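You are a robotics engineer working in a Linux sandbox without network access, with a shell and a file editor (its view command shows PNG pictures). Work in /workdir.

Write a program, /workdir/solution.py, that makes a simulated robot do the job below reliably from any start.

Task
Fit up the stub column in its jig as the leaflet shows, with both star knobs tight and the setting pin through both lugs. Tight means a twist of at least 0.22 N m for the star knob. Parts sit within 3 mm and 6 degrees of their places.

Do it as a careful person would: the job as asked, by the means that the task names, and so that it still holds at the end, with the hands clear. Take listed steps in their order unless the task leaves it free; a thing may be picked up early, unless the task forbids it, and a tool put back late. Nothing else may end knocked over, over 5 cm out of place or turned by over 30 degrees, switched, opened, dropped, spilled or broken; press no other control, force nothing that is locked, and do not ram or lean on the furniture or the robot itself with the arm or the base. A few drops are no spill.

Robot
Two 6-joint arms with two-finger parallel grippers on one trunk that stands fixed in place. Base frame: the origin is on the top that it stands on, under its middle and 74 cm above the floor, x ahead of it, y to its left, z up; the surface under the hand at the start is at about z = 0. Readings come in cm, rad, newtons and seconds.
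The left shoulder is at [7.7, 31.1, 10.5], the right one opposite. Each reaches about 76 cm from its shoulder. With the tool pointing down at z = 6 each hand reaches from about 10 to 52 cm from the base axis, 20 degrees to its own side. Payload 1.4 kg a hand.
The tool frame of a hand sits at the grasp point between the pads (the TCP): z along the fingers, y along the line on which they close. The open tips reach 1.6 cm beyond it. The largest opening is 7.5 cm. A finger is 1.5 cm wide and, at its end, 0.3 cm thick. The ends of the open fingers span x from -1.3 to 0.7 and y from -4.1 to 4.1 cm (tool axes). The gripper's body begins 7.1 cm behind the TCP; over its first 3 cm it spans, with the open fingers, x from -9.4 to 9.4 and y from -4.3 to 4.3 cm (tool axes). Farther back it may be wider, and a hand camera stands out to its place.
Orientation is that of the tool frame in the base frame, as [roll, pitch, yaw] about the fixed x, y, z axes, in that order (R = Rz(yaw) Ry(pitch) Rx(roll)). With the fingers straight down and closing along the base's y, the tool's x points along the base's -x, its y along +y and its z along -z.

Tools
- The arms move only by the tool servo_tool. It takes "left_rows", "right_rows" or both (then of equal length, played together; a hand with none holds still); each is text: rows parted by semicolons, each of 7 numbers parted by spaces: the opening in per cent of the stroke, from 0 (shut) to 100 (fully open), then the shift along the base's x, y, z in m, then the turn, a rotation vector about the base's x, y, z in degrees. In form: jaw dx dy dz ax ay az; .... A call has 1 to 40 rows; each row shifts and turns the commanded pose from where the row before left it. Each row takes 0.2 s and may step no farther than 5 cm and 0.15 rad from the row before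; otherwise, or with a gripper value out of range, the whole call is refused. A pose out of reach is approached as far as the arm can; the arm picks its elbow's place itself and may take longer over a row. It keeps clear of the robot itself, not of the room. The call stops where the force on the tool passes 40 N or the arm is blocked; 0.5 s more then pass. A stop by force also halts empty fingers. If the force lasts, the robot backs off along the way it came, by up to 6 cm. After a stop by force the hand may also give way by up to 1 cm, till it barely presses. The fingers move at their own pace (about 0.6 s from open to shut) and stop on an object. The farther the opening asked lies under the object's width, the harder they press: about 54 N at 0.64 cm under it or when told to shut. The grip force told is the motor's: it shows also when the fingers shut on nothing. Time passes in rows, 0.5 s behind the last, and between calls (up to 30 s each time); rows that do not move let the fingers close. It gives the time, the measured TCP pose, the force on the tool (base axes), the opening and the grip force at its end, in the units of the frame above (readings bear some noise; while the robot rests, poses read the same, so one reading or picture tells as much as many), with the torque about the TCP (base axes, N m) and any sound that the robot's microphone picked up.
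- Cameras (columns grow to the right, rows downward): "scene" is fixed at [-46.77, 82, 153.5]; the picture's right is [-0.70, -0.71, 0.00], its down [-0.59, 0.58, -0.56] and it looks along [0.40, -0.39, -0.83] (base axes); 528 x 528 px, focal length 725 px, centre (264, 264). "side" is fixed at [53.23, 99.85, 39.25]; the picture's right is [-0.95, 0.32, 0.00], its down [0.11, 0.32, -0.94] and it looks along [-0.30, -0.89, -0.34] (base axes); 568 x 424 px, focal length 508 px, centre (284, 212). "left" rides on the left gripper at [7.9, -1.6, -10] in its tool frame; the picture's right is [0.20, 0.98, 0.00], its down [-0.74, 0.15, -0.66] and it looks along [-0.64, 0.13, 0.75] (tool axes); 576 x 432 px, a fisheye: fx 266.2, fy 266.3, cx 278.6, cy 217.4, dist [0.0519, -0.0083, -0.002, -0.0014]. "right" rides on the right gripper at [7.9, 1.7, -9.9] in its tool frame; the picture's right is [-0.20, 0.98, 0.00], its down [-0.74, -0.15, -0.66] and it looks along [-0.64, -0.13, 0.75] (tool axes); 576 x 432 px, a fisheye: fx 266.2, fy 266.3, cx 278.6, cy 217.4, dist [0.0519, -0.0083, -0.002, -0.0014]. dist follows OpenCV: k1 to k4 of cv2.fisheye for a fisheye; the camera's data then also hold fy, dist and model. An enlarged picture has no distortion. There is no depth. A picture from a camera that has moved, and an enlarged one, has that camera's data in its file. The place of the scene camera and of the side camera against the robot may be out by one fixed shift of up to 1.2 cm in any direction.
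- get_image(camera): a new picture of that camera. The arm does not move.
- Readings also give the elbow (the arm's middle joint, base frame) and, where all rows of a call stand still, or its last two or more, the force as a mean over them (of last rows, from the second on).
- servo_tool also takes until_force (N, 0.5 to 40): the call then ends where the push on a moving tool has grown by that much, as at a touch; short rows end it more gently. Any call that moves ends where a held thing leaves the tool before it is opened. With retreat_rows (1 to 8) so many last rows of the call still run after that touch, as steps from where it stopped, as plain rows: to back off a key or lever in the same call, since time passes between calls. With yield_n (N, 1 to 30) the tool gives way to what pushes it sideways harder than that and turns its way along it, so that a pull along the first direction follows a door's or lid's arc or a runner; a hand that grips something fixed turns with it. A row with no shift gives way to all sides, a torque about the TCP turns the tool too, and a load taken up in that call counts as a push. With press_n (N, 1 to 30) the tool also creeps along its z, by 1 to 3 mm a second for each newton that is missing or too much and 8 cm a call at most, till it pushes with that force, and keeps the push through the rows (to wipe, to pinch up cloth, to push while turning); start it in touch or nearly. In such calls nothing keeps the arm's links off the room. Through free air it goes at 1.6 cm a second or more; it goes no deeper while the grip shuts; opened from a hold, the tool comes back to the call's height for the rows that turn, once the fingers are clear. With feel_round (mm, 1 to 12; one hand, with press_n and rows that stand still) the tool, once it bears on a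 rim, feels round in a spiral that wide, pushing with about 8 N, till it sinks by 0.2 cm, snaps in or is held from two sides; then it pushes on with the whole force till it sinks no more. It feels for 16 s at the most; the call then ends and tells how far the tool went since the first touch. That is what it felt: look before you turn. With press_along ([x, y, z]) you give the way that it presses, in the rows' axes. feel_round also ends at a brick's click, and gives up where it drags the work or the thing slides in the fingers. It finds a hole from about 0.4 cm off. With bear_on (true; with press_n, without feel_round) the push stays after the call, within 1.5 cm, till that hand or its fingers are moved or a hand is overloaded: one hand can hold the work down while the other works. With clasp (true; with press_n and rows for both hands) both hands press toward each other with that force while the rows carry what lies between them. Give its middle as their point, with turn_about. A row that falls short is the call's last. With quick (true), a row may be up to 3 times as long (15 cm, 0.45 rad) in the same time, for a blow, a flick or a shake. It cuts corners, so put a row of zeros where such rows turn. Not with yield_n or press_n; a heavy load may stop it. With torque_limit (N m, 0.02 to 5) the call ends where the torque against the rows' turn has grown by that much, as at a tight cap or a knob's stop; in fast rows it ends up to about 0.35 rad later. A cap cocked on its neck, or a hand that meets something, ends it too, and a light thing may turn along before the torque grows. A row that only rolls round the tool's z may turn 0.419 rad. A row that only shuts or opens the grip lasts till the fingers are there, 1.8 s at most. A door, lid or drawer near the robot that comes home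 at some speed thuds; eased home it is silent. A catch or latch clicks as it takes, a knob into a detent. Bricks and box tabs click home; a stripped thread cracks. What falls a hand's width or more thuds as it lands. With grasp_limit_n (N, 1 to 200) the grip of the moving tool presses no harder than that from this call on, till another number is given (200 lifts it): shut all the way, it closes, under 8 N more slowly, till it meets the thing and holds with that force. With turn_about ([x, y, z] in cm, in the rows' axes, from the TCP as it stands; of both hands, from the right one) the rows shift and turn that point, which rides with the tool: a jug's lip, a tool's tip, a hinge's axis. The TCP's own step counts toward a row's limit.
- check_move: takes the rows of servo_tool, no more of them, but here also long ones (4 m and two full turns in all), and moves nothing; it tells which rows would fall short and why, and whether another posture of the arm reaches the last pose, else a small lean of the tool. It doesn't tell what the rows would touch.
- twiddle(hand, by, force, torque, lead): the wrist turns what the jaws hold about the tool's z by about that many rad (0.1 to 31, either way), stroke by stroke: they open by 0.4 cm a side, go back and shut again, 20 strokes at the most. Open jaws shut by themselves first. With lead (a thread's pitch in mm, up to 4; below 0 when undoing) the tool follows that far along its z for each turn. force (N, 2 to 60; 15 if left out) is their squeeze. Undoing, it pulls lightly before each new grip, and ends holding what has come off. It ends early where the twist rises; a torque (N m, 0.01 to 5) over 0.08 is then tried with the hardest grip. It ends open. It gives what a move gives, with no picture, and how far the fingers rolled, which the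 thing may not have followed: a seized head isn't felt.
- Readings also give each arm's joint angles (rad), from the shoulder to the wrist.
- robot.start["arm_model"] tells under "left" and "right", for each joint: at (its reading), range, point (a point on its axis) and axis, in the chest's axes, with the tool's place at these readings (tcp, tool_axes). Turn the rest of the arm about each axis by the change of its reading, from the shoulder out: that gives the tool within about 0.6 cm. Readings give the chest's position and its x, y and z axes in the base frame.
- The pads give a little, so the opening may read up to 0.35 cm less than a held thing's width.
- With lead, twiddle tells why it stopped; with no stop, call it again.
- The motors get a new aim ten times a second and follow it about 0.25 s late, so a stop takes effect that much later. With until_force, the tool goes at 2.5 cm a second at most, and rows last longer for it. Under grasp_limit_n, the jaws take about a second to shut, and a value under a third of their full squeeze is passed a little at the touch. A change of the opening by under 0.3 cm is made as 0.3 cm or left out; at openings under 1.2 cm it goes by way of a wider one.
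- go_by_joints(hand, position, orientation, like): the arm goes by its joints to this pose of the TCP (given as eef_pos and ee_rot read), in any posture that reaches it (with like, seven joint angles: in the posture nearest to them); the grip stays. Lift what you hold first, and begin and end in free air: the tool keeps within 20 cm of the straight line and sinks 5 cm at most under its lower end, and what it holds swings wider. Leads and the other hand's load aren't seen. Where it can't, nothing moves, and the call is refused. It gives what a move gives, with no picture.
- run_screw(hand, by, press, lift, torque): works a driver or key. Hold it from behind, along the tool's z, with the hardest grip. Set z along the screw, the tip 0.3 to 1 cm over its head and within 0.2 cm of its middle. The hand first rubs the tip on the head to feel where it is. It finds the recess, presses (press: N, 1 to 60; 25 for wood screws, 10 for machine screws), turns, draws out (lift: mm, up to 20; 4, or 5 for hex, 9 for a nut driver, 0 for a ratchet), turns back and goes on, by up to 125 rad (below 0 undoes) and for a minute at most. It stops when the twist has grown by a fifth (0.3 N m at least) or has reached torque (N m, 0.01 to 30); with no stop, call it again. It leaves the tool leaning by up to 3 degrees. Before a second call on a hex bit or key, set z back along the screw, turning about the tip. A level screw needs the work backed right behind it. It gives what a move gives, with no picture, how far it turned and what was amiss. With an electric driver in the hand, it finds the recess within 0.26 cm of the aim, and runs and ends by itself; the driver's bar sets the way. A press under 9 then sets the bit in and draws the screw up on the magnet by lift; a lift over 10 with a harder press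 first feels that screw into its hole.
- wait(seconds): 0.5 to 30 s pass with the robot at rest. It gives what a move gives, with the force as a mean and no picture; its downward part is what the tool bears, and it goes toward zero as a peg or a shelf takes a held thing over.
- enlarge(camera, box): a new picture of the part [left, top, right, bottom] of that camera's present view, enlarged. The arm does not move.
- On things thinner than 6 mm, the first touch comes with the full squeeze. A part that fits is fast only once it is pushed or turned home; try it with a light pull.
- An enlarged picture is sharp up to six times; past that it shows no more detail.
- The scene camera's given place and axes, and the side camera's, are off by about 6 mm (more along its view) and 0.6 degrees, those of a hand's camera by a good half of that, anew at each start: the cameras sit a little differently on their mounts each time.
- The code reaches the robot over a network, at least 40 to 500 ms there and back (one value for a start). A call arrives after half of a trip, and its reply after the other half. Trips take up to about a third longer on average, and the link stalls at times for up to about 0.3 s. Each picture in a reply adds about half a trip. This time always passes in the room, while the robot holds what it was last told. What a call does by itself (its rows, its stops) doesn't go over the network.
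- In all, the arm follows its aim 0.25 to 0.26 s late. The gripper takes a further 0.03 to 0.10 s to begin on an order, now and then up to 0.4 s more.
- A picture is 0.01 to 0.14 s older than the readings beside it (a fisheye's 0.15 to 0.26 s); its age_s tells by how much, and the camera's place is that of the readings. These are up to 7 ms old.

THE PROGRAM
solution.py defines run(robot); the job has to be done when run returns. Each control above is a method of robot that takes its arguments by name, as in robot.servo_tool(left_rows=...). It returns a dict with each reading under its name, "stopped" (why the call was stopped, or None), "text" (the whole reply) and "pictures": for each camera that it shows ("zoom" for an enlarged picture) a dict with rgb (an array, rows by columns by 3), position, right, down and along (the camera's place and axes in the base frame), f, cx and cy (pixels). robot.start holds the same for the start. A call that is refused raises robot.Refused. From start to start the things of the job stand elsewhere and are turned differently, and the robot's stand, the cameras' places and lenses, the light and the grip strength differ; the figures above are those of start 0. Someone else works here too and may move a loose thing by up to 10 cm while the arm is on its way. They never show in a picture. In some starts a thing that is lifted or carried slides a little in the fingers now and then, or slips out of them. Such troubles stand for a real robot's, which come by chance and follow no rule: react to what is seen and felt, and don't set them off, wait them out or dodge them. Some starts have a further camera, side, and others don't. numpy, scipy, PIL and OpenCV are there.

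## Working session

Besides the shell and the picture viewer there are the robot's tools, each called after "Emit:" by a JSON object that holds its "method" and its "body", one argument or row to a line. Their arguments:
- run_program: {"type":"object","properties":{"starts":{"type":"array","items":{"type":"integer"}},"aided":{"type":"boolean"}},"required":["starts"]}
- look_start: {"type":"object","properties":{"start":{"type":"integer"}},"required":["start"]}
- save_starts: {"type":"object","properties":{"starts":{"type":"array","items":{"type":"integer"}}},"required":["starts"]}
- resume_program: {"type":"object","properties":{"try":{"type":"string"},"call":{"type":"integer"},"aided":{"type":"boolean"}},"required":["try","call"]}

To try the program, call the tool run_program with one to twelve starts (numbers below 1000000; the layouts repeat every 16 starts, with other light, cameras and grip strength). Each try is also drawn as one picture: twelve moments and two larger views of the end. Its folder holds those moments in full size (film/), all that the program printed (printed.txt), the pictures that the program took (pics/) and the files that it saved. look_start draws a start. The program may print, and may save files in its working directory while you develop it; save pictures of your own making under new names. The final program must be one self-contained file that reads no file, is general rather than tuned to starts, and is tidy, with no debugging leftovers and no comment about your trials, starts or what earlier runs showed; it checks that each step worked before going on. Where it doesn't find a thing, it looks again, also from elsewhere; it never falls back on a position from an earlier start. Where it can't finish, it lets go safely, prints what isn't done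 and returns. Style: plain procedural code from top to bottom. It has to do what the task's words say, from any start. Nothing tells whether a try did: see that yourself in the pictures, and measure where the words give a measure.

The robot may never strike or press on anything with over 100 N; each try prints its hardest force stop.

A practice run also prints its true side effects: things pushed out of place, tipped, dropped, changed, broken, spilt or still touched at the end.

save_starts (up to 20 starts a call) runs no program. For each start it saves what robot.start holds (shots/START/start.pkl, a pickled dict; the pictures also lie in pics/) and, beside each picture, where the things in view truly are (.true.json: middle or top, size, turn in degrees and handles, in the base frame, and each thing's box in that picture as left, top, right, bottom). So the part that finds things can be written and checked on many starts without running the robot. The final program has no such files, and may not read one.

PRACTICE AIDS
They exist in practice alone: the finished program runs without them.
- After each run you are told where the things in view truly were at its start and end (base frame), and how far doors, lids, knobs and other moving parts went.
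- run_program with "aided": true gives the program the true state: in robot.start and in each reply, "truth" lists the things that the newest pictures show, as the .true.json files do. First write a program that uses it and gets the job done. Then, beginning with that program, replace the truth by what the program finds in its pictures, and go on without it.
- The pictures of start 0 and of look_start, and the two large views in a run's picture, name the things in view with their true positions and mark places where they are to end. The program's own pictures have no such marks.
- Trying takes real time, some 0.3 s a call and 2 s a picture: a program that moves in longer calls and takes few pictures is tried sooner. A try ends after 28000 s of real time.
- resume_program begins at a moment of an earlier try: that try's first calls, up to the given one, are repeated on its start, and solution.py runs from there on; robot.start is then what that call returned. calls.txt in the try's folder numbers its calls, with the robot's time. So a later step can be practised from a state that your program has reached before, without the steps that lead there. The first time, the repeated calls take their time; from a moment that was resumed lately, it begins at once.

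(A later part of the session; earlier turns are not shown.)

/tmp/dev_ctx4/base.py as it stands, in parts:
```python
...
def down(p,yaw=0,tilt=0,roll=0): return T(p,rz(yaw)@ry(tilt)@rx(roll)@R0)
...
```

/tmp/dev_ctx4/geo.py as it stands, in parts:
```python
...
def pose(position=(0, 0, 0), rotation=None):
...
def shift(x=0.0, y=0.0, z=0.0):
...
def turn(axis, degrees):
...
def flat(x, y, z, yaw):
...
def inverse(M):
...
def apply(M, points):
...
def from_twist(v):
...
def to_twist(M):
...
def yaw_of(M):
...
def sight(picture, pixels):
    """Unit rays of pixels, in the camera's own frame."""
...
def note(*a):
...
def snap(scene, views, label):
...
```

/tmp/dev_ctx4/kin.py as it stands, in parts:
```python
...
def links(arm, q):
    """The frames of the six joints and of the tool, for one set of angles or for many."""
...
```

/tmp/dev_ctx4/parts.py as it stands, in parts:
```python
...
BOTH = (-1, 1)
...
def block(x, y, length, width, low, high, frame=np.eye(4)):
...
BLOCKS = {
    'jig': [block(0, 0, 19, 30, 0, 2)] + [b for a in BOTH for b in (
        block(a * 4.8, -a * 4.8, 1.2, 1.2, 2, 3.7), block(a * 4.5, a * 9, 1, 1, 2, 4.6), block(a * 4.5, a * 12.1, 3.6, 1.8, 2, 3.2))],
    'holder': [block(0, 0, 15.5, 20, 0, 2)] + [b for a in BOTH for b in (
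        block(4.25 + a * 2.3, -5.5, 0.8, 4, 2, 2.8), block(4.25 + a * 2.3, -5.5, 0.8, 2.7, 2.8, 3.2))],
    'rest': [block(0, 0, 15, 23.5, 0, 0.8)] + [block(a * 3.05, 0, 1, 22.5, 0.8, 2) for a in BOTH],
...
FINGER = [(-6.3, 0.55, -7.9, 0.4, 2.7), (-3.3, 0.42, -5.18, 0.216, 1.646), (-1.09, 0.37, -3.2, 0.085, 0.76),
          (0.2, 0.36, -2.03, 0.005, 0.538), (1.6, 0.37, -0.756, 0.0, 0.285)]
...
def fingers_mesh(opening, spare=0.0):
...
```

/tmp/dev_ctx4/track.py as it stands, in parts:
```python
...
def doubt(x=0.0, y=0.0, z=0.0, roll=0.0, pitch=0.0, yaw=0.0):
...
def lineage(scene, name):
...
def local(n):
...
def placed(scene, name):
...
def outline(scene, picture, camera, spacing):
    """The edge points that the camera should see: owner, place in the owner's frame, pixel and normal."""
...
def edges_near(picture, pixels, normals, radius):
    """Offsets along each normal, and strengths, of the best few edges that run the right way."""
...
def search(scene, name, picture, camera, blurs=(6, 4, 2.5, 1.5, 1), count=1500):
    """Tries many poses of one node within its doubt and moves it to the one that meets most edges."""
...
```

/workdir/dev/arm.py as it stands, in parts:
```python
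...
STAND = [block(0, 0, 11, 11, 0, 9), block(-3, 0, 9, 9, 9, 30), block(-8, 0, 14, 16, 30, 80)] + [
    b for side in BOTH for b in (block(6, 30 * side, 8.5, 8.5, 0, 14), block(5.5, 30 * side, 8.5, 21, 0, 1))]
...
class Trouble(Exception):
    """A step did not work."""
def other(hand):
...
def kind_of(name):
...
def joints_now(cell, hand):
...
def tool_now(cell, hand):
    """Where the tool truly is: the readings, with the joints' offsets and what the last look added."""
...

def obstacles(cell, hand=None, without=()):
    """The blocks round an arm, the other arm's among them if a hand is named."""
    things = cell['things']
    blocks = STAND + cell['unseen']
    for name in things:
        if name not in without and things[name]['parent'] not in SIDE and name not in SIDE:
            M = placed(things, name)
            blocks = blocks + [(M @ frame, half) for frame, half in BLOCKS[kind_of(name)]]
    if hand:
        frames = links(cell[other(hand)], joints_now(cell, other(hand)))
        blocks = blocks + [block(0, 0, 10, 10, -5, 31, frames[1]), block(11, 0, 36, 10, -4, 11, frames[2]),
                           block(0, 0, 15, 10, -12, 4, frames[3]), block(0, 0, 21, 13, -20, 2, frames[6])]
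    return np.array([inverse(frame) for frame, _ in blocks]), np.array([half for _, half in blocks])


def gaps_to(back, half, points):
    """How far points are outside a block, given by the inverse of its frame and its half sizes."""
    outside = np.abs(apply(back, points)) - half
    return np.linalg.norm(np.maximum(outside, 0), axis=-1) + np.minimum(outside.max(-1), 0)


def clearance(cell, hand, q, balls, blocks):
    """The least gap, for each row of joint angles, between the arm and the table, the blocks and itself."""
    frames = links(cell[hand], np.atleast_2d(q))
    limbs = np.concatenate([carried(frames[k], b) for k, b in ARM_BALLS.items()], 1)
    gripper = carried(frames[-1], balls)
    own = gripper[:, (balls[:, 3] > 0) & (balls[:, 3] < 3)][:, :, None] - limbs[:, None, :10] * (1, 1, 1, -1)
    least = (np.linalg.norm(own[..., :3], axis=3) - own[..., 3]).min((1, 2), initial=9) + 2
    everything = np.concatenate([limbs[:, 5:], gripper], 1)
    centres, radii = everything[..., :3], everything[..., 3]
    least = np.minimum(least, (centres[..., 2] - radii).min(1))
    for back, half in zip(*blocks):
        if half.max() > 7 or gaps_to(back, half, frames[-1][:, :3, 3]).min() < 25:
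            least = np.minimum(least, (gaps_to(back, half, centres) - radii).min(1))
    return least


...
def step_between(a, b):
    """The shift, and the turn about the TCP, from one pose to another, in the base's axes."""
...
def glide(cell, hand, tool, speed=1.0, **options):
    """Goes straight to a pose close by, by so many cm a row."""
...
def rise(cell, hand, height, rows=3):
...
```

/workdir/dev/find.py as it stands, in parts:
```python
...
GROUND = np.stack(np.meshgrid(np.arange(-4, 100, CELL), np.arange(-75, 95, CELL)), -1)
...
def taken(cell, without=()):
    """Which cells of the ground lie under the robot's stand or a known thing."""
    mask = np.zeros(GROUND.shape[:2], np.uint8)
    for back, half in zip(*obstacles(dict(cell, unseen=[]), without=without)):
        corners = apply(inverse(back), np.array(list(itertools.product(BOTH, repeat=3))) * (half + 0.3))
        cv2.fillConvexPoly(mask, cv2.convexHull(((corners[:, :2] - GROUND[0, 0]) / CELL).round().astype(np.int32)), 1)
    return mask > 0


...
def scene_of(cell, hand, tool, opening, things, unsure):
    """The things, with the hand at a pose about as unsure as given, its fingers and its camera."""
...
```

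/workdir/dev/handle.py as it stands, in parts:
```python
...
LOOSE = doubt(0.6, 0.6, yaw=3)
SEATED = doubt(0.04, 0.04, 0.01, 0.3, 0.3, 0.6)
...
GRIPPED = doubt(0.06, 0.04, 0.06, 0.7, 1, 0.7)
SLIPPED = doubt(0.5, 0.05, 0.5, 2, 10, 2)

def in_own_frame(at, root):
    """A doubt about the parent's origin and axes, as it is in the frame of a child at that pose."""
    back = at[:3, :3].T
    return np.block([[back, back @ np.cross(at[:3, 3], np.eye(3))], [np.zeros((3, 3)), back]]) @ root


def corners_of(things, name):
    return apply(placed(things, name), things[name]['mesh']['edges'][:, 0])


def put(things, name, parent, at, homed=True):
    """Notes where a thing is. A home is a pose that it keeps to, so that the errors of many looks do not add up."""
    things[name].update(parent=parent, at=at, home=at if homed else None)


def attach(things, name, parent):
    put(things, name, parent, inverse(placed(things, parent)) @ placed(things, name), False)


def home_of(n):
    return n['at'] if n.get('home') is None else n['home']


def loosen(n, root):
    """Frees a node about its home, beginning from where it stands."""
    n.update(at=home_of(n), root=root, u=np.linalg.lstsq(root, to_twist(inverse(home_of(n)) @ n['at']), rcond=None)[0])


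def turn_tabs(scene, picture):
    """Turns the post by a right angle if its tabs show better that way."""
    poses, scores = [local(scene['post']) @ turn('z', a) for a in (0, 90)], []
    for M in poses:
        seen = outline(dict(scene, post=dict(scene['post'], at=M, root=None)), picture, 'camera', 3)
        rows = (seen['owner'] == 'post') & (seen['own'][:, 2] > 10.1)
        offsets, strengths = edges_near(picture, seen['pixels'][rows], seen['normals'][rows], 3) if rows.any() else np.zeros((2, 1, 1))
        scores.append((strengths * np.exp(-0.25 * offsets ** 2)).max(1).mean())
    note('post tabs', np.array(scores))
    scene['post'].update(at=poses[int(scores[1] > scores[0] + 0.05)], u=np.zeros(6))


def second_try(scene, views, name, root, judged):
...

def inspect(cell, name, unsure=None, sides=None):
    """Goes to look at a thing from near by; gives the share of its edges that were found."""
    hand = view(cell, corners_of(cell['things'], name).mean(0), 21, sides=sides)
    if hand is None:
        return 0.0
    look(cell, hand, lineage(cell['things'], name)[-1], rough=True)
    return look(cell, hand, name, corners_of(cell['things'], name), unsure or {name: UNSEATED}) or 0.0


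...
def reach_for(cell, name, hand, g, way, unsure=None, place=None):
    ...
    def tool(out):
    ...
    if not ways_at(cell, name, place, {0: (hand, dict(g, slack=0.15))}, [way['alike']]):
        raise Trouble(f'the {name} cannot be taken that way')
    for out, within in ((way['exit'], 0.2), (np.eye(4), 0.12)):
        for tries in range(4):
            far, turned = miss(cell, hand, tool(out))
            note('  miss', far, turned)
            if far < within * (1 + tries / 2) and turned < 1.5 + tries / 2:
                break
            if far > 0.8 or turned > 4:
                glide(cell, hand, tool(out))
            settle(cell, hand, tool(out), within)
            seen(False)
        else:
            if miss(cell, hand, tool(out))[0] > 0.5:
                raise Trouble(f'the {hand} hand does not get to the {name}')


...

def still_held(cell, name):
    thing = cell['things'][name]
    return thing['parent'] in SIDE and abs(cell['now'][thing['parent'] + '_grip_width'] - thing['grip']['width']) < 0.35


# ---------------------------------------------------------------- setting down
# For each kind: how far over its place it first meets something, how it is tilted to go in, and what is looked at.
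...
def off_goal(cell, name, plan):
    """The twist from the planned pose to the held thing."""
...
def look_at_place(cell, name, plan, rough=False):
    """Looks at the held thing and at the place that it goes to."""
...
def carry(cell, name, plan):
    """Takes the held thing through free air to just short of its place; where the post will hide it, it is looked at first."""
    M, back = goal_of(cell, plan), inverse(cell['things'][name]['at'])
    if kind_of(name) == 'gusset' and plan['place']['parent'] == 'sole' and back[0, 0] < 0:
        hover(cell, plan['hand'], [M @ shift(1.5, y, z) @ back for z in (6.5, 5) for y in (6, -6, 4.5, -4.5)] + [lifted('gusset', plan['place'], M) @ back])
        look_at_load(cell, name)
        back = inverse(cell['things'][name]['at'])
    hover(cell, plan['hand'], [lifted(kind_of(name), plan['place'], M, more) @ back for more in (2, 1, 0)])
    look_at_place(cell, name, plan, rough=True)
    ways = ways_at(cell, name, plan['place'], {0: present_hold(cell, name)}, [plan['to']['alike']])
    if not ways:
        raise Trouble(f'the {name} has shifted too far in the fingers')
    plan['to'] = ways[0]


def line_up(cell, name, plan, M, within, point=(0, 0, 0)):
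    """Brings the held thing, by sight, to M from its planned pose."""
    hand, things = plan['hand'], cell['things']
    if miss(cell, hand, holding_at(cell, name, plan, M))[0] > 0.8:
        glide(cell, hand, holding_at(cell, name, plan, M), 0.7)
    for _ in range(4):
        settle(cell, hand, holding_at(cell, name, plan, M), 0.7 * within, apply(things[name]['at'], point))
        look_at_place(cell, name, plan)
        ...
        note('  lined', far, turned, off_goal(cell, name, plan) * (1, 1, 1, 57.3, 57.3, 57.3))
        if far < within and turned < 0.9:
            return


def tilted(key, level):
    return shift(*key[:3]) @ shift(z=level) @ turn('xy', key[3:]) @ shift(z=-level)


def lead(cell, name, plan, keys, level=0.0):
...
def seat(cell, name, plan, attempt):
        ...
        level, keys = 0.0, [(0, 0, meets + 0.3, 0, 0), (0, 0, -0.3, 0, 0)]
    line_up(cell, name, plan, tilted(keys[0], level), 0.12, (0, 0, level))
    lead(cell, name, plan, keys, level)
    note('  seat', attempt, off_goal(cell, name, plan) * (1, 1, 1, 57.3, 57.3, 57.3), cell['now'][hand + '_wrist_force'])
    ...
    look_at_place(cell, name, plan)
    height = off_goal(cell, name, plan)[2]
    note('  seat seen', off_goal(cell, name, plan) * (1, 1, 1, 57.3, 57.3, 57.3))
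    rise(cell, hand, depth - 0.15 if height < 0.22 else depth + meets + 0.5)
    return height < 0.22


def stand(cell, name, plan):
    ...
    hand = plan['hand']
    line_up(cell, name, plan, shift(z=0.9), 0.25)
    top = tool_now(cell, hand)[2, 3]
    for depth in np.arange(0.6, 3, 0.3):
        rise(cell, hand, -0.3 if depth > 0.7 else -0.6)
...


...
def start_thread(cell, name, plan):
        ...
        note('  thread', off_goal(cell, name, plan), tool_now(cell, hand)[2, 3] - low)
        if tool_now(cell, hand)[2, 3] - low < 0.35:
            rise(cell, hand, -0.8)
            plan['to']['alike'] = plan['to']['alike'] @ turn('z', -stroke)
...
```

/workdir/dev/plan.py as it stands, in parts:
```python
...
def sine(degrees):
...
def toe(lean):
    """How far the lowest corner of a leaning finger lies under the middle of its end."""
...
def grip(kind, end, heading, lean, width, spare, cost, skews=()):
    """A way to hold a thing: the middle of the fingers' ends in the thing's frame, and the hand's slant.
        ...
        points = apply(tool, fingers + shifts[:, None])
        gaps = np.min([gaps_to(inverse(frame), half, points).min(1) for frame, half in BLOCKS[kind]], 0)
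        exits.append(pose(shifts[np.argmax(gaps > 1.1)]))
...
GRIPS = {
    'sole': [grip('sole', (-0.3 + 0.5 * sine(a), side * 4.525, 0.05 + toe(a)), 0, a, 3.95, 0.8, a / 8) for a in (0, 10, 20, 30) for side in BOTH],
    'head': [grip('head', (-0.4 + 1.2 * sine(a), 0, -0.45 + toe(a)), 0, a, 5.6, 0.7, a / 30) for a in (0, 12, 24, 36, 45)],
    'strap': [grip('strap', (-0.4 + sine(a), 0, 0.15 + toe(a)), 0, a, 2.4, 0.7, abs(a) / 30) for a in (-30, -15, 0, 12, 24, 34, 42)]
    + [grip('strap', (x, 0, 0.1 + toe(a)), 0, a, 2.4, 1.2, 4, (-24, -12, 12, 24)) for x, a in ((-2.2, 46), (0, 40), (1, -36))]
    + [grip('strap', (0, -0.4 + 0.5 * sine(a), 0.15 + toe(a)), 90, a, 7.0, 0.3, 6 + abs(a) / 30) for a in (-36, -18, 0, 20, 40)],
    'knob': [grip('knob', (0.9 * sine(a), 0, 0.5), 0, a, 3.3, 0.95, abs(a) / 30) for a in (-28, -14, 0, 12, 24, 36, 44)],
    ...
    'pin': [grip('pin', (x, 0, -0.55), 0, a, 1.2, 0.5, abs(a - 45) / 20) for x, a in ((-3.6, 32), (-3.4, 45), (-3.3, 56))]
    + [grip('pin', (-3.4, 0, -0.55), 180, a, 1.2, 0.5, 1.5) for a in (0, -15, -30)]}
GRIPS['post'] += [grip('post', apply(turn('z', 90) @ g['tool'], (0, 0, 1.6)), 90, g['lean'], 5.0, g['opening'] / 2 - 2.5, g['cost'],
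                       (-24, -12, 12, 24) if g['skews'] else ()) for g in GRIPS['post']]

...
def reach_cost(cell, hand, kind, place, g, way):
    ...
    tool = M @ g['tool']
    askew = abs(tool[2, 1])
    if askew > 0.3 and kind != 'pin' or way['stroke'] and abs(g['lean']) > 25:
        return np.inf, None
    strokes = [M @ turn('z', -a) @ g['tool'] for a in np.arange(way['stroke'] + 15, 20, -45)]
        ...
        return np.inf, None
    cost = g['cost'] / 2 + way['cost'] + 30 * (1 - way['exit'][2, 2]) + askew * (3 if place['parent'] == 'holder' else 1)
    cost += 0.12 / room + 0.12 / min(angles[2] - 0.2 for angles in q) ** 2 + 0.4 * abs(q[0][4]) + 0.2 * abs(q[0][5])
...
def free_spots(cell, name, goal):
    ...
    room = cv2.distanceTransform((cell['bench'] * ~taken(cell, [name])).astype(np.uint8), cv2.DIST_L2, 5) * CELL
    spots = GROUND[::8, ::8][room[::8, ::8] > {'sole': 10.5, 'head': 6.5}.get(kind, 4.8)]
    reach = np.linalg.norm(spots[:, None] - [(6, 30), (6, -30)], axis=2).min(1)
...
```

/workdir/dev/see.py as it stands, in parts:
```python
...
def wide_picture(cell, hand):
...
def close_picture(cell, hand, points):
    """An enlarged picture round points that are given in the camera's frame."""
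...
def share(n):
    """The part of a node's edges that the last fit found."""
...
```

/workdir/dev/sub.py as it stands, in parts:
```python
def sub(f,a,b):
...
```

View /tmp/a.png

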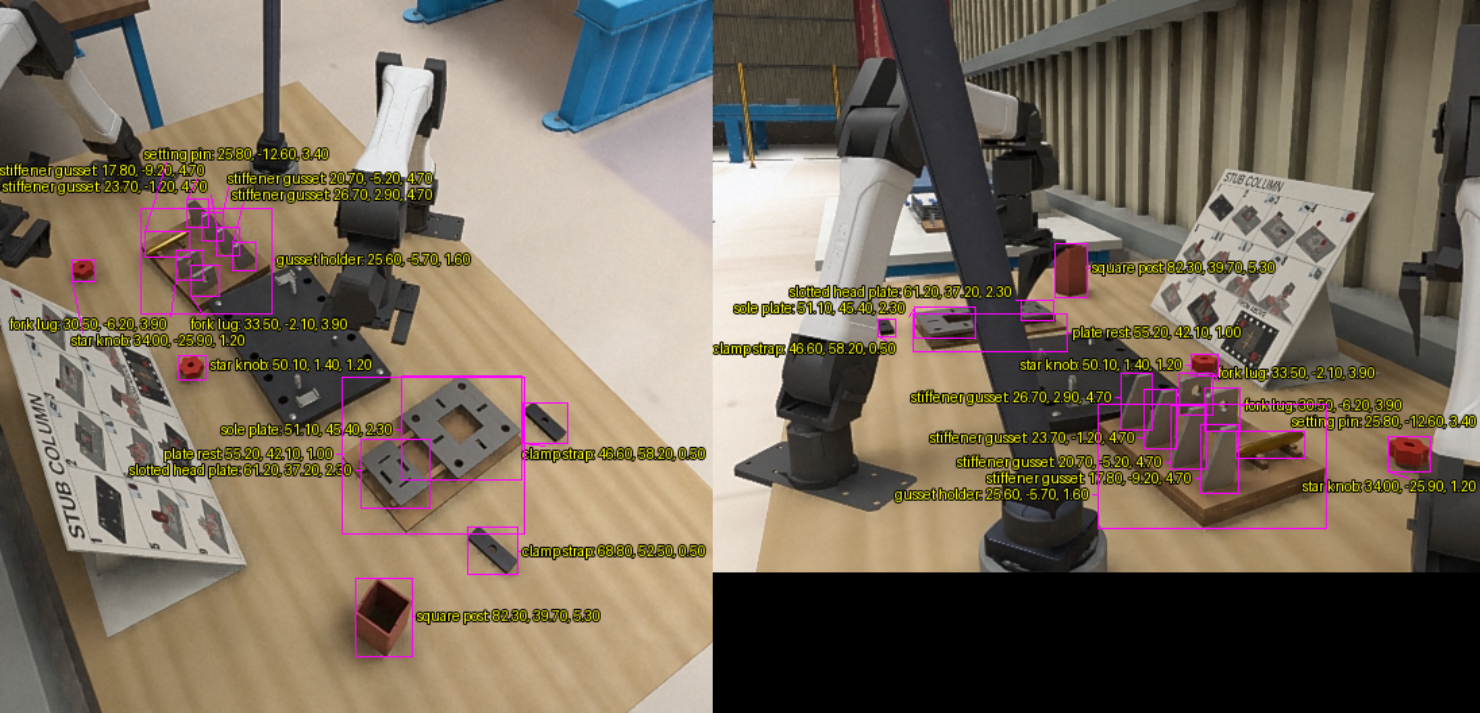

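```bash
cd /workdir
cp -r dev /tmp/dev_ctx7; cd dev; cat sub.py; python - <<'E'
from sub import sub
# --- arm: finer blocks of the other arm
sub('arm.py','''def obstacles(cell, hand=None, without=()):
    """The blocks round an arm, the other arm's among them if a hand is named."""
    things = cell['things']
    blocks = STAND + cell['unseen']
    for name in things:
        if name not in without and things[name]['parent'] not in SIDE and name not in SIDE:
            M = placed(things, name)
            blocks = blocks + [(M @ frame, half) for frame, half in BLOCKS[kind_of(name)]]
    if hand:
        frames = links(cell[other(hand)], joints_now(cell, other(hand)))
        blocks = blocks + [block(0, 0, 10, 10, -5, 31, frames[1]), block(11, 0, 36, 10, -4, 11, frames[2]),
                           block(0, 0, 15, 10, -12, 4, frames[3]), block(0, 0, 21, 13, -20, 2, frames[6])]
    return np.array([inverse(frame) for frame, _ in blocks]), np.array([half for _, half in blocks])
''','''def hand_blocks(hand, opening, tool):
    """Blocks that wrap a gripper and its camera."""
    blocks = [block(-4.3, 0, 10.6, 10.4, -9, -6.3, tool), block(-4.4, 0, 7.2, 7.2, -20, -9, tool), block(5, -SIDE[hand], 11, 5, -13, -8.4, tool)]
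    for low, high in itertools.pairwise((-6.3, -4.6, -3.1, -1.8, -0.7, 0.2, 1, 1.8)):
        back, outer = (np.interp(0.7 * low + 0.3 * high, *np.array(FINGER).T[[0, k]]) for k in (2, 4))
        blocks += [block((0.45 + back) / 2, side * (opening + outer) / 2, 0.45 - back, outer, low, high, tool) for side in BOTH]
    return blocks


def arm_blocks(cell, hand, q):
    frames = links(cell[hand], q)
    return [block(0, 0, 10, 10, -5, 31, frames[1]), block(11, 0, 36, 10, -4, 11, frames[2]),
            block(0, 0, 15, 10, -12, 4, frames[3])] + hand_blocks(hand, cell['now'][hand + '_grip_width'], frames[6])


def obstacles(cell, hand=None, without=()):
    """The blocks round an arm; if its hand is named, those of the other arm and its load are among them."""
    things = cell['things']
    blocks = STAND + cell['unseen'] + (arm_blocks(cell, other(hand), joints_now(cell, other(hand))) if hand else [])
    for name in things:
        if name not in (*without, *SIDE) and things[name]['parent'] not in ([hand] if hand else SIDE):
            M = placed(things, name)
            blocks = blocks + [(M @ frame, half) for frame, half in BLOCKS[kind_of(name)]]
    return blocks
''')
sub('arm.py','''def gaps_to(back, half, points):
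    """How far points are outside a block, given by the inverse of its frame and its half sizes."""
    outside = np.abs(apply(back, points)) - half
''','''def gaps_to(frame, half, points):
    """How far points are outside a block, given by its frame and its half sizes."""
    outside = np.abs((points - frame[:3, 3]) @ frame[:3, :3]) - half
''')
sub('arm.py','''    for back, half in zip(*blocks):
        if half.max() > 7 or gaps_to(back, half, frames[-1][:, :3, 3]).min() < 25:
            least = np.minimum(least, (gaps_to(back, half, centres) - radii).min(1))
''','''    for frame, half in blocks:
        if half.max() > 7 or gaps_to(frame, half, frames[-1][:, :3, 3]).min() < 25:
            least = np.minimum(least, (gaps_to(frame, half, centres) - radii).min(1))
''')
sub('find.py','''    for back, half in zip(*obstacles(dict(cell, unseen=[]), without=without)):
        corners = apply(inverse(back), np''','''    for frame, half in obstacles(dict(cell, unseen=[]), without=without):
        corners = apply(frame, np''')
sub('plan.py','gaps_to(inverse(frame), half, points)','gaps_to(frame, half, points)')
sub('plan.py',"side * 4.525, 0.05 + toe(a))","side * 4.525, 0.23 + toe(a))")
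sub('plan.py',"(-0.4 + sine(a), 0, 0.15 + toe(a))","(-0.4 + sine(a), 0, 0.28 + toe(a))")
sub('plan.py',"(x, 0, 0.1 + toe(a)), 0, a, 2.4, 1.2","(x, 0, 0.22 + toe(a)), 0, a, 2.4, 1.2")
sub('plan.py',"0.5 * sine(a), 0.15 + toe(a)), 90","0.5 * sine(a), 0.28 + toe(a)), 90")
sub('plan.py',"a / 30) for a in (0, 12, 24, 36, 45)],","a / 30) for a in (0, 12, 24, 36, 45)]\n    + [grip('head', (-0.4 + 0.5 * sine(a), 0, 0.23 + toe(a)), 0, a, 5.6, 0.7, 5 + a / 8) for a in (-15, 0, 15, 30)],")
sub('plan.py',"1.2, 0.5, 1.5) for a in (0, -15, -30)]}","1.2, 0.5, 1.5) for a in (0, -15, -30)]\n    + [grip('pin', (-3.2, 0, toe(a) - 0.37), 0, a, 1.2, 0.5, 6) for a in (30, 42)]\n    + [grip('pin', (-3.3, 0, toe(a) - 0.37), 180, a, 1.2, 0.5, 6) for a in (0, -15, -30)]}")
sub('plan.py','''    askew = abs(tool[2, 1])
    if askew > 0.3 and kind != 'pin' or way['stroke'] and abs(g['lean']) > 25:
''','''    if way['stroke'] and tool[2, 2] > -0.89:
''')
sub('plan.py',"+ askew * (3 if","+ abs(tool[2, 1]) * (3 if")
sub('plan.py',"spots = GROUND[::8, ::8][room[::8, ::8] > {'sole': 10.5, 'head': 6.5}.get(kind, 4.8)]","spots = GROUND[::8, 32::8][room[::8, 32::8] > {'sole': 10.5, 'head': 6.5}.get(kind, 4.8)]")
# --- handle
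sub('handle.py','''        if tool_now(cell, hand)[2, 3] - low < 0.35:
''','''        if tool_now(cell, hand)[2, 3] - low < 0.27 and off_goal(cell, name, plan)[2] < 1.2:
''')
sub('handle.py','''    height = off_goal(cell, name, plan)[2]
    note('  seat seen', off_goal(cell, name, plan) * (1, 1, 1, 57.3, 57.3, 57.3))
    rise(cell, hand, depth - 0.15 if height < 0.22 else depth + meets + 0.5)
    return height < 0.22
''','''    seated = off_goal(cell, name, plan)[2] < 0.4 * min(meets, 1)
    note('  seat seen', off_goal(cell, name, plan) * (1, 1, 1, 57.3, 57.3, 57.3))
    rise(cell, hand, depth - 0.15 if seated else depth + meets + 0.5)
    return seated
''')
sub('handle.py','''    line_up(cell, name, plan, shift(z=0.9), 0.25)
    top = tool_now(cell, hand)[2, 3]
    for depth in np.arange(0.6, 3, 0.3):''','''    line_up(cell, name, plan, shift(z=2 if name == 'sole' else 1.2), 0.25)
    top = tool_now(cell, hand)[2, 3]
    for depth in np.arange(0.6, 4, 0.3):''')
sub('handle.py','''        if far < within and turned < 0.9:
            return

''','''        if far < within and turned < 0.9:
            return
        if far > 1.2:
            break
    if far > within + 0.45:
        raise Trouble(f'something holds the {name} up')

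''')
sub('handle.py','''            if far > 0.8 or turned > 4:
                glide(cell, hand, tool(out))
''','''            if far > 2 and tries > 1:
                raise Trouble(f'the {hand} hand does not get to the {name}')
            if far > 0.8 or turned > 4:
                glide(cell, hand, tool(out))
''')
E
grep -n "obstacles\|gaps_to" *.py | grep -v "^m_\|^c_" | cut -c1-160
```

```text
def sub(f,a,b):
    f='/workdir/dev/'+f; s=open(f).read(); assert s.count(a)==1,(f,a,s.count(a)); open(f,'w').write(s.replace(a,b))
arm.py:87:def obstacles(cell, hand=None, without=()):
arm.py:98:def gaps_to(frame, half, points):
arm.py:115:        if half.max() > 7 or gaps_to(frame, half, frames[-1][:, :3, 3]).min() < 25:
arm.py:116:            least = np.minimum(least, (gaps_to(frame, half, centres) - radii).min(1))
arm.py:143:    start, balls, blocks = joints_now(cell, hand), load_balls(cell, hand), obstacles(cell, hand)
find.py:68:    for frame, half in obstacles(dict(cell, unseen=[]), without=without):
handle.py:173:    balls, blocks = load_balls(cell, hand), obstacles(cell, hand)
plan.py:23:        gaps = np.min([gaps_to(frame, half, points).min(1) for frame, half in BLOCKS[kind]], 0)
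plan.py:119:    kind, ways, blocks = kind_of(name), {}, obstacles(cell, without=[name])
see.py:66:    balls, blocks = load_balls(cell, hand), obstacles(cell)
why.py:4:    kind=kind_of(name); blocks=obstacles(cell,without=[name])
```

```bash
cd /workdir/dev; python - <<'E'
from sub import sub
s=open('handle.py').read()
a=s.index('def in_own_frame'); b=s.index('def inspect(')
new='''def in_own_frame(at, root):
    """A doubt about the parent's origin and axes, as it is in the frame of a child at that pose."""
    back = at[:3, :3].T
    return np.block([[back, back @ np.cross(at[:3, 3], np.eye(3))], [np.zeros((3, 3)), back]]) @ root


def stretched(root, way):
    """A doubt that also allows a shift of about this size and direction."""
    along = np.r_[way, 0, 0, 0]
    return np.linalg.cholesky(root @ root.T + np.outer(along, along))


def corners_of(things, name):
    return apply(placed(things, name), things[name]['mesh']['edges'][:, 0])


def put(things, name, parent, at, homed=True):
    """Notes where a thing is. A home is a pose that it keeps to, so that the errors of many looks do not add up."""
    things[name].update(parent=parent, at=at, home=at if homed else None)


def attach(things, name, parent):
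    put(things, name, parent, inverse(placed(things, parent)) @ placed(things, name), False)


def home_of(n):
    return n['at'] if n.get('home') is None else n['home']


def loosen(n, root):
    """Frees a node about its home, beginning from where it stands."""
    n.update(at=home_of(n), root=root, u=np.linalg.lstsq(root, to_twist(inverse(home_of(n)) @ n['at']), rcond=None)[0])


def turn_tabs(scene, picture):
    """Turns the post by a right angle, or end for end, if its tabs show better that way."""
    poses, scores = [local(scene['post']) @ end @ turn('z', a) for end in (np.eye(4), shift(z=10) @ turn('x', 180)) for a in (0, 90)], []
    for M in poses:
        seen = outline(dict(scene, post=dict(scene['post'], at=M, root=None)), picture, 'camera', 3)
        rows = (seen['owner'] == 'post') & (seen['own'][:, 2] > 10.1) & (M[2, 2] > -0.7)
        offsets, strengths = edges_near(picture, seen['pixels'][rows], seen['normals'][rows], 3) if rows.any() else np.zeros((2, 1, 1))
        scores.append((strengths * np.exp(-0.25 * offsets ** 2)).max(1).sum() / (len(offsets) + 8))
    note('post tabs', np.array(scores))
    scene['post'].update(at=poses[np.argmax(np.add(scores, (0.05, 0, -0.05, -0.05)))], u=np.zeros(6))


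def merit(n):
    return n['matched'] - 0.4 * n['expected']


def second_try(scene, views, name, root, judged):
    """Searches afresh for one node of a fit; gives the scene that shows the judged node better."""
    second = {key: dict(n) for key, n in scene.items()}
    second[name].update(root=root, u=np.zeros(6))
    if len(views) > 1 and second[name]['parent'] not in SIDE:
        search(second, name, *views[0])
        fit(second, views[:1], (3, 2))
        second[name].update(at=local(second[name]), root=root / 3, u=np.zeros(6))
    search(second, name, *views[-1], blurs=(12, 7, 4, 2) if len(views) > 1 else (6, 4, 2, 1), count=1000)
    second[name].update(at=local(second[name]), root=root, u=np.zeros(6))
    fit(second, views, (6, 4, 2), 6)
    note('AGAIN', name, judged, share(scene[judged]), share(second[judged]), merit(scene[judged]), merit(second[judged]))
    return second if merit(second[judged]) > merit(scene[judged]) + 0.025 * scene[judged]['expected'] else scene


def levelled(M, before):
    """The pose M of a thing that has only slid and turned on the bench since it stood as before."""
    return flat(*M[:2, 3], before[2, 3], yaw_of(M @ inverse(before))) @ pose(rotation=before[:3, :3])


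def surroundings(cell, hand, anchor, unsure):
    """The nodes that a look fits: what the hand holds and what stands with the anchor. Other things near by only hide."""
    things, near = cell['things'], {}
    for name in things:
        top = lineage(things, name)[-1]
        if name == anchor == other(hand):
            near[name] = dict(things[name], mesh=fingers_mesh(cell['now'][name + '_grip_width']))
        elif top in (hand, anchor) and name != hand:
            near[name] = dict(things[name], at=things[name]['at'] if top == hand or name in unsure else home_of(things[name]), root=None)
        elif top not in SIDE and np.linalg.norm(things[top]['at'][:2, 3] - things[hand]['at'][:2, 3]) < 22:
            near[name] = dict(things[name], root=None, traced=False)
    return near


def look(cell, hand, focus, points=None, unsure=None, rough=False):
    """Fits the hand, its load and what stands with the focus to new pictures; gives the share of the focus's edges
    that were found, or None where it is out of sight. An enlarged picture is added round the points, if there are any."""
    views = [(wide_picture(cell, hand), 'camera')]
    things, arm, tool, unsure = cell['things'], cell[hand], tool_now(cell, hand), unsure or {}
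    anchor = lineage(things, focus)[-1]
    near = surroundings(cell, hand, anchor, unsure)
    held = [name for name in near if near[name]['parent'] == hand]
    scene = scene_of(cell, hand, tool, cell['now'][hand + '_grip_width'], near, doubt(0.3, 0.3, 0.3, 0.7, 0.7, 0.7))
    if anchor in (*SIDE, 'jig'):
        lost, wide = hand, doubt(0.7, 0.7, 0.5, 1, 1, 1.5)
    else:
        lost, wide = anchor, doubt(1, 1, 0.5, yaw={'knob': 15, 'holder': 2, 'rest': 2}.get(kind_of(anchor), 5))
        scene[lost]['root'] = LOOSE
    if rough and anchor != hand:
        scene[lost]['root'] = wide
        search(scene, lost, *views[0])
    fit(scene, views, (7, 4))
    for name in near:
        if near[name]['traced'] and near[name]['parent']:
            loosen(scene[name], in_own_frame(near[name]['at'], GRIPPED) if name in held else unsure.get(name, SEATED))
    fit(scene, views, (3, 2))
    if points is not None:
        points = apply(placed(scene, focus) @ inverse(placed(things, focus)), points)
        views.append((close_picture(cell, hand, apply(inverse(placed(scene, 'camera')), points)), 'camera'))
        fit(scene, views, (9, 5, 3, 2), 6)
        if focus == 'post' and near['post']['parent'] in (None, 'jig'):
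            turn_tabs(scene, views[1][0])
    judged = focus if focus not in unsure or focus == anchor else near[focus]['parent']
    if anchor != hand and scene[judged]['expected'] > 40 and share(scene[judged]) < 0.55:
        scene = second_try(scene, views, lost, wide, judged)
    for name, root in unsure.items():
        if name != anchor and scene[name]['expected'] > 40 and (name in held or share(scene[name]) < 0.66):
            scene = second_try(scene, views, name, root, name)
    for name in held:
        if scene[name]['expected'] > 40 and share(scene[name]) < 0.62:
            scene = second_try(scene, views, name, in_own_frame(near[name]['at'], SLIPPED), name)
    note('look', snap(scene, views, focus), focus, ' '.join(f"{n[:3]}{n[-1]}={share(scene[n]):.2f}/{scene[n]['expected']:.0f}" for n in near if n in (focus, anchor, *held, *unsure)),
         'hand', np.array(step_between(tool, placed(scene, hand))) * (1, 1, 1, 57.3, 57.3, 57.3))
    found = {name: local(scene[name]) for name in near if share(scene[name]) > 0.38}
    if any(name not in held for name in found):
        found[anchor] = levelled(local(scene[anchor]), things[anchor]['at'])
        things[hand]['at'] = found[anchor] @ inverse(local(scene[anchor])) @ placed(scene, hand)
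        arm['drift'] = np.eye(4)
        arm['drift'] = from_twist(step_between(tool_now(cell, hand), things[hand]['at']))
    for name, at in found.items():
        if name == focus or name in held:
            note('   moved', name, to_twist(inverse(things[name]['at']) @ at) * (1, 1, 1, 57.3, 57.3, 57.3), (local(scene[name]) - at)[2, 3])
        things[name]['at'] = at
        if name in held and np.linalg.norm(np.linalg.solve(GRIPPED, to_twist(at @ inverse(home_of(things[name]))))) > 4:
            note('SLID', name, to_twist(at @ inverse(home_of(things[name]))) * (1, 1, 1, 57.3, 57.3, 57.3))
            things[name]['home'] = at
    return share(scene[focus]) if scene[focus]['expected'] > 25 else None


def still_held(cell, name):
    thing = cell['things'][name]
    return thing['parent'] in SIDE and abs(cell['now'][thing['parent'] + '_grip_width'] - thing['grip']['width']) < 0.35


def look_at_load(cell, name):
    """Sees how a thing lies in the fingers, where it may have slid down."""
    things = cell['things']
    hand, corners = things[name]['parent'], corners_of(things, name)
    sliding = in_own_frame(things[name]['at'], stretched(2 * GRIPPED, things[hand]['at'][2, :3] * (0.9, 0, 0.9)))
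    found = look(cell, hand, name, np.vstack([corners, corners - (0, 0, 2)]), {name: sliding})
    if not still_held(cell, name) or found is not None and found < 0.38:
        raise Trouble(f'the {name} is not in the fingers')


'''
s=s[:a]+new+s[b:]
a=s.rindex('def still_held'); b=s.index('# ---------------------------------------------------------------- setting down')
s=s[:a]+s[b:]
open('handle.py','w').write(s)
sub('handle.py','''    look_at_place(cell, name, plan, rough=True)
    ways =''','''    look_at_place(cell, name, plan, rough=True)
    look_at_load(cell, name)
    ways =''')
sub('handle.py','''    line_up(cell, name, plan, tilted(keys[0], level), 0.12, (0, 0, level))
''','''    if attempt:
        look_at_load(cell, name)
    line_up(cell, name, plan, tilted(keys[0], level), 0.12, (0, 0, level))
''')
E
cd ..; grep -n "get_image\|enlarge" runs/033_start129/calls.txt | awk -F'[: ]+' '$2>835 && $2<1000 || $3>835 && $3<1000' | cut -c1-70 | head -8; grep "checkpoint" runs/033_start129/log.txt | grep "trouble 1\|gusset 4"; grep "get_image\|enlarge" runs/033_start131/calls.txt | awk '$1>1005 && $1<1030' | cut -c1-80; grep "get_image\|enlarge" runs/033_start129/calls.txt | awk '$1>1000 && $1<1060' | cut -c1-80
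```

```text
514:514 847.9 s get_image
523:523 872.5 s get_image
531:531 894.8 s get_image
539:539 917.1 s get_image
548:548 942.7 s get_image
566:566 985.7 s get_image
567:567 986.0 s enlarge
570:570 989.1 s get_image
== checkpoint carried gusset 4 call 851 time 1508.0
== checkpoint trouble 1 call 1024 time 1719.0
== checkpoint carried gusset 4 call 1032 time 1730.5
== checkpoint carried gusset 4 call 1090 time 1802.9
== checkpoint gusset 4 call 1120 time 1844.7
1009 1882.7 s get_image
1010 1883.1 s enlarge
1013 1886.3 s get_image
1014 1886.7 s enlarge
1018 1892.3 s get_image
1019 1892.6 s enlarge
1025 1904.7 s get_image
1010 1699.8 s get_image
1011 1700.1 s enlarge
1017 1707.1 s get_image
1018 1707.3 s enlarge
1022 1717.2 s get_image
1023 1717.4 s enlarge
1031 1730.6 s get_image
1032 1730.7 s enlarge
1035 1733.6 s get_image
1036 1733.7 s enlarge
1045 1746.1 s get_image
1046 1746.4 s enlarge
1054 1766.2 s get_image
1055 1766.4 s enlarge
```

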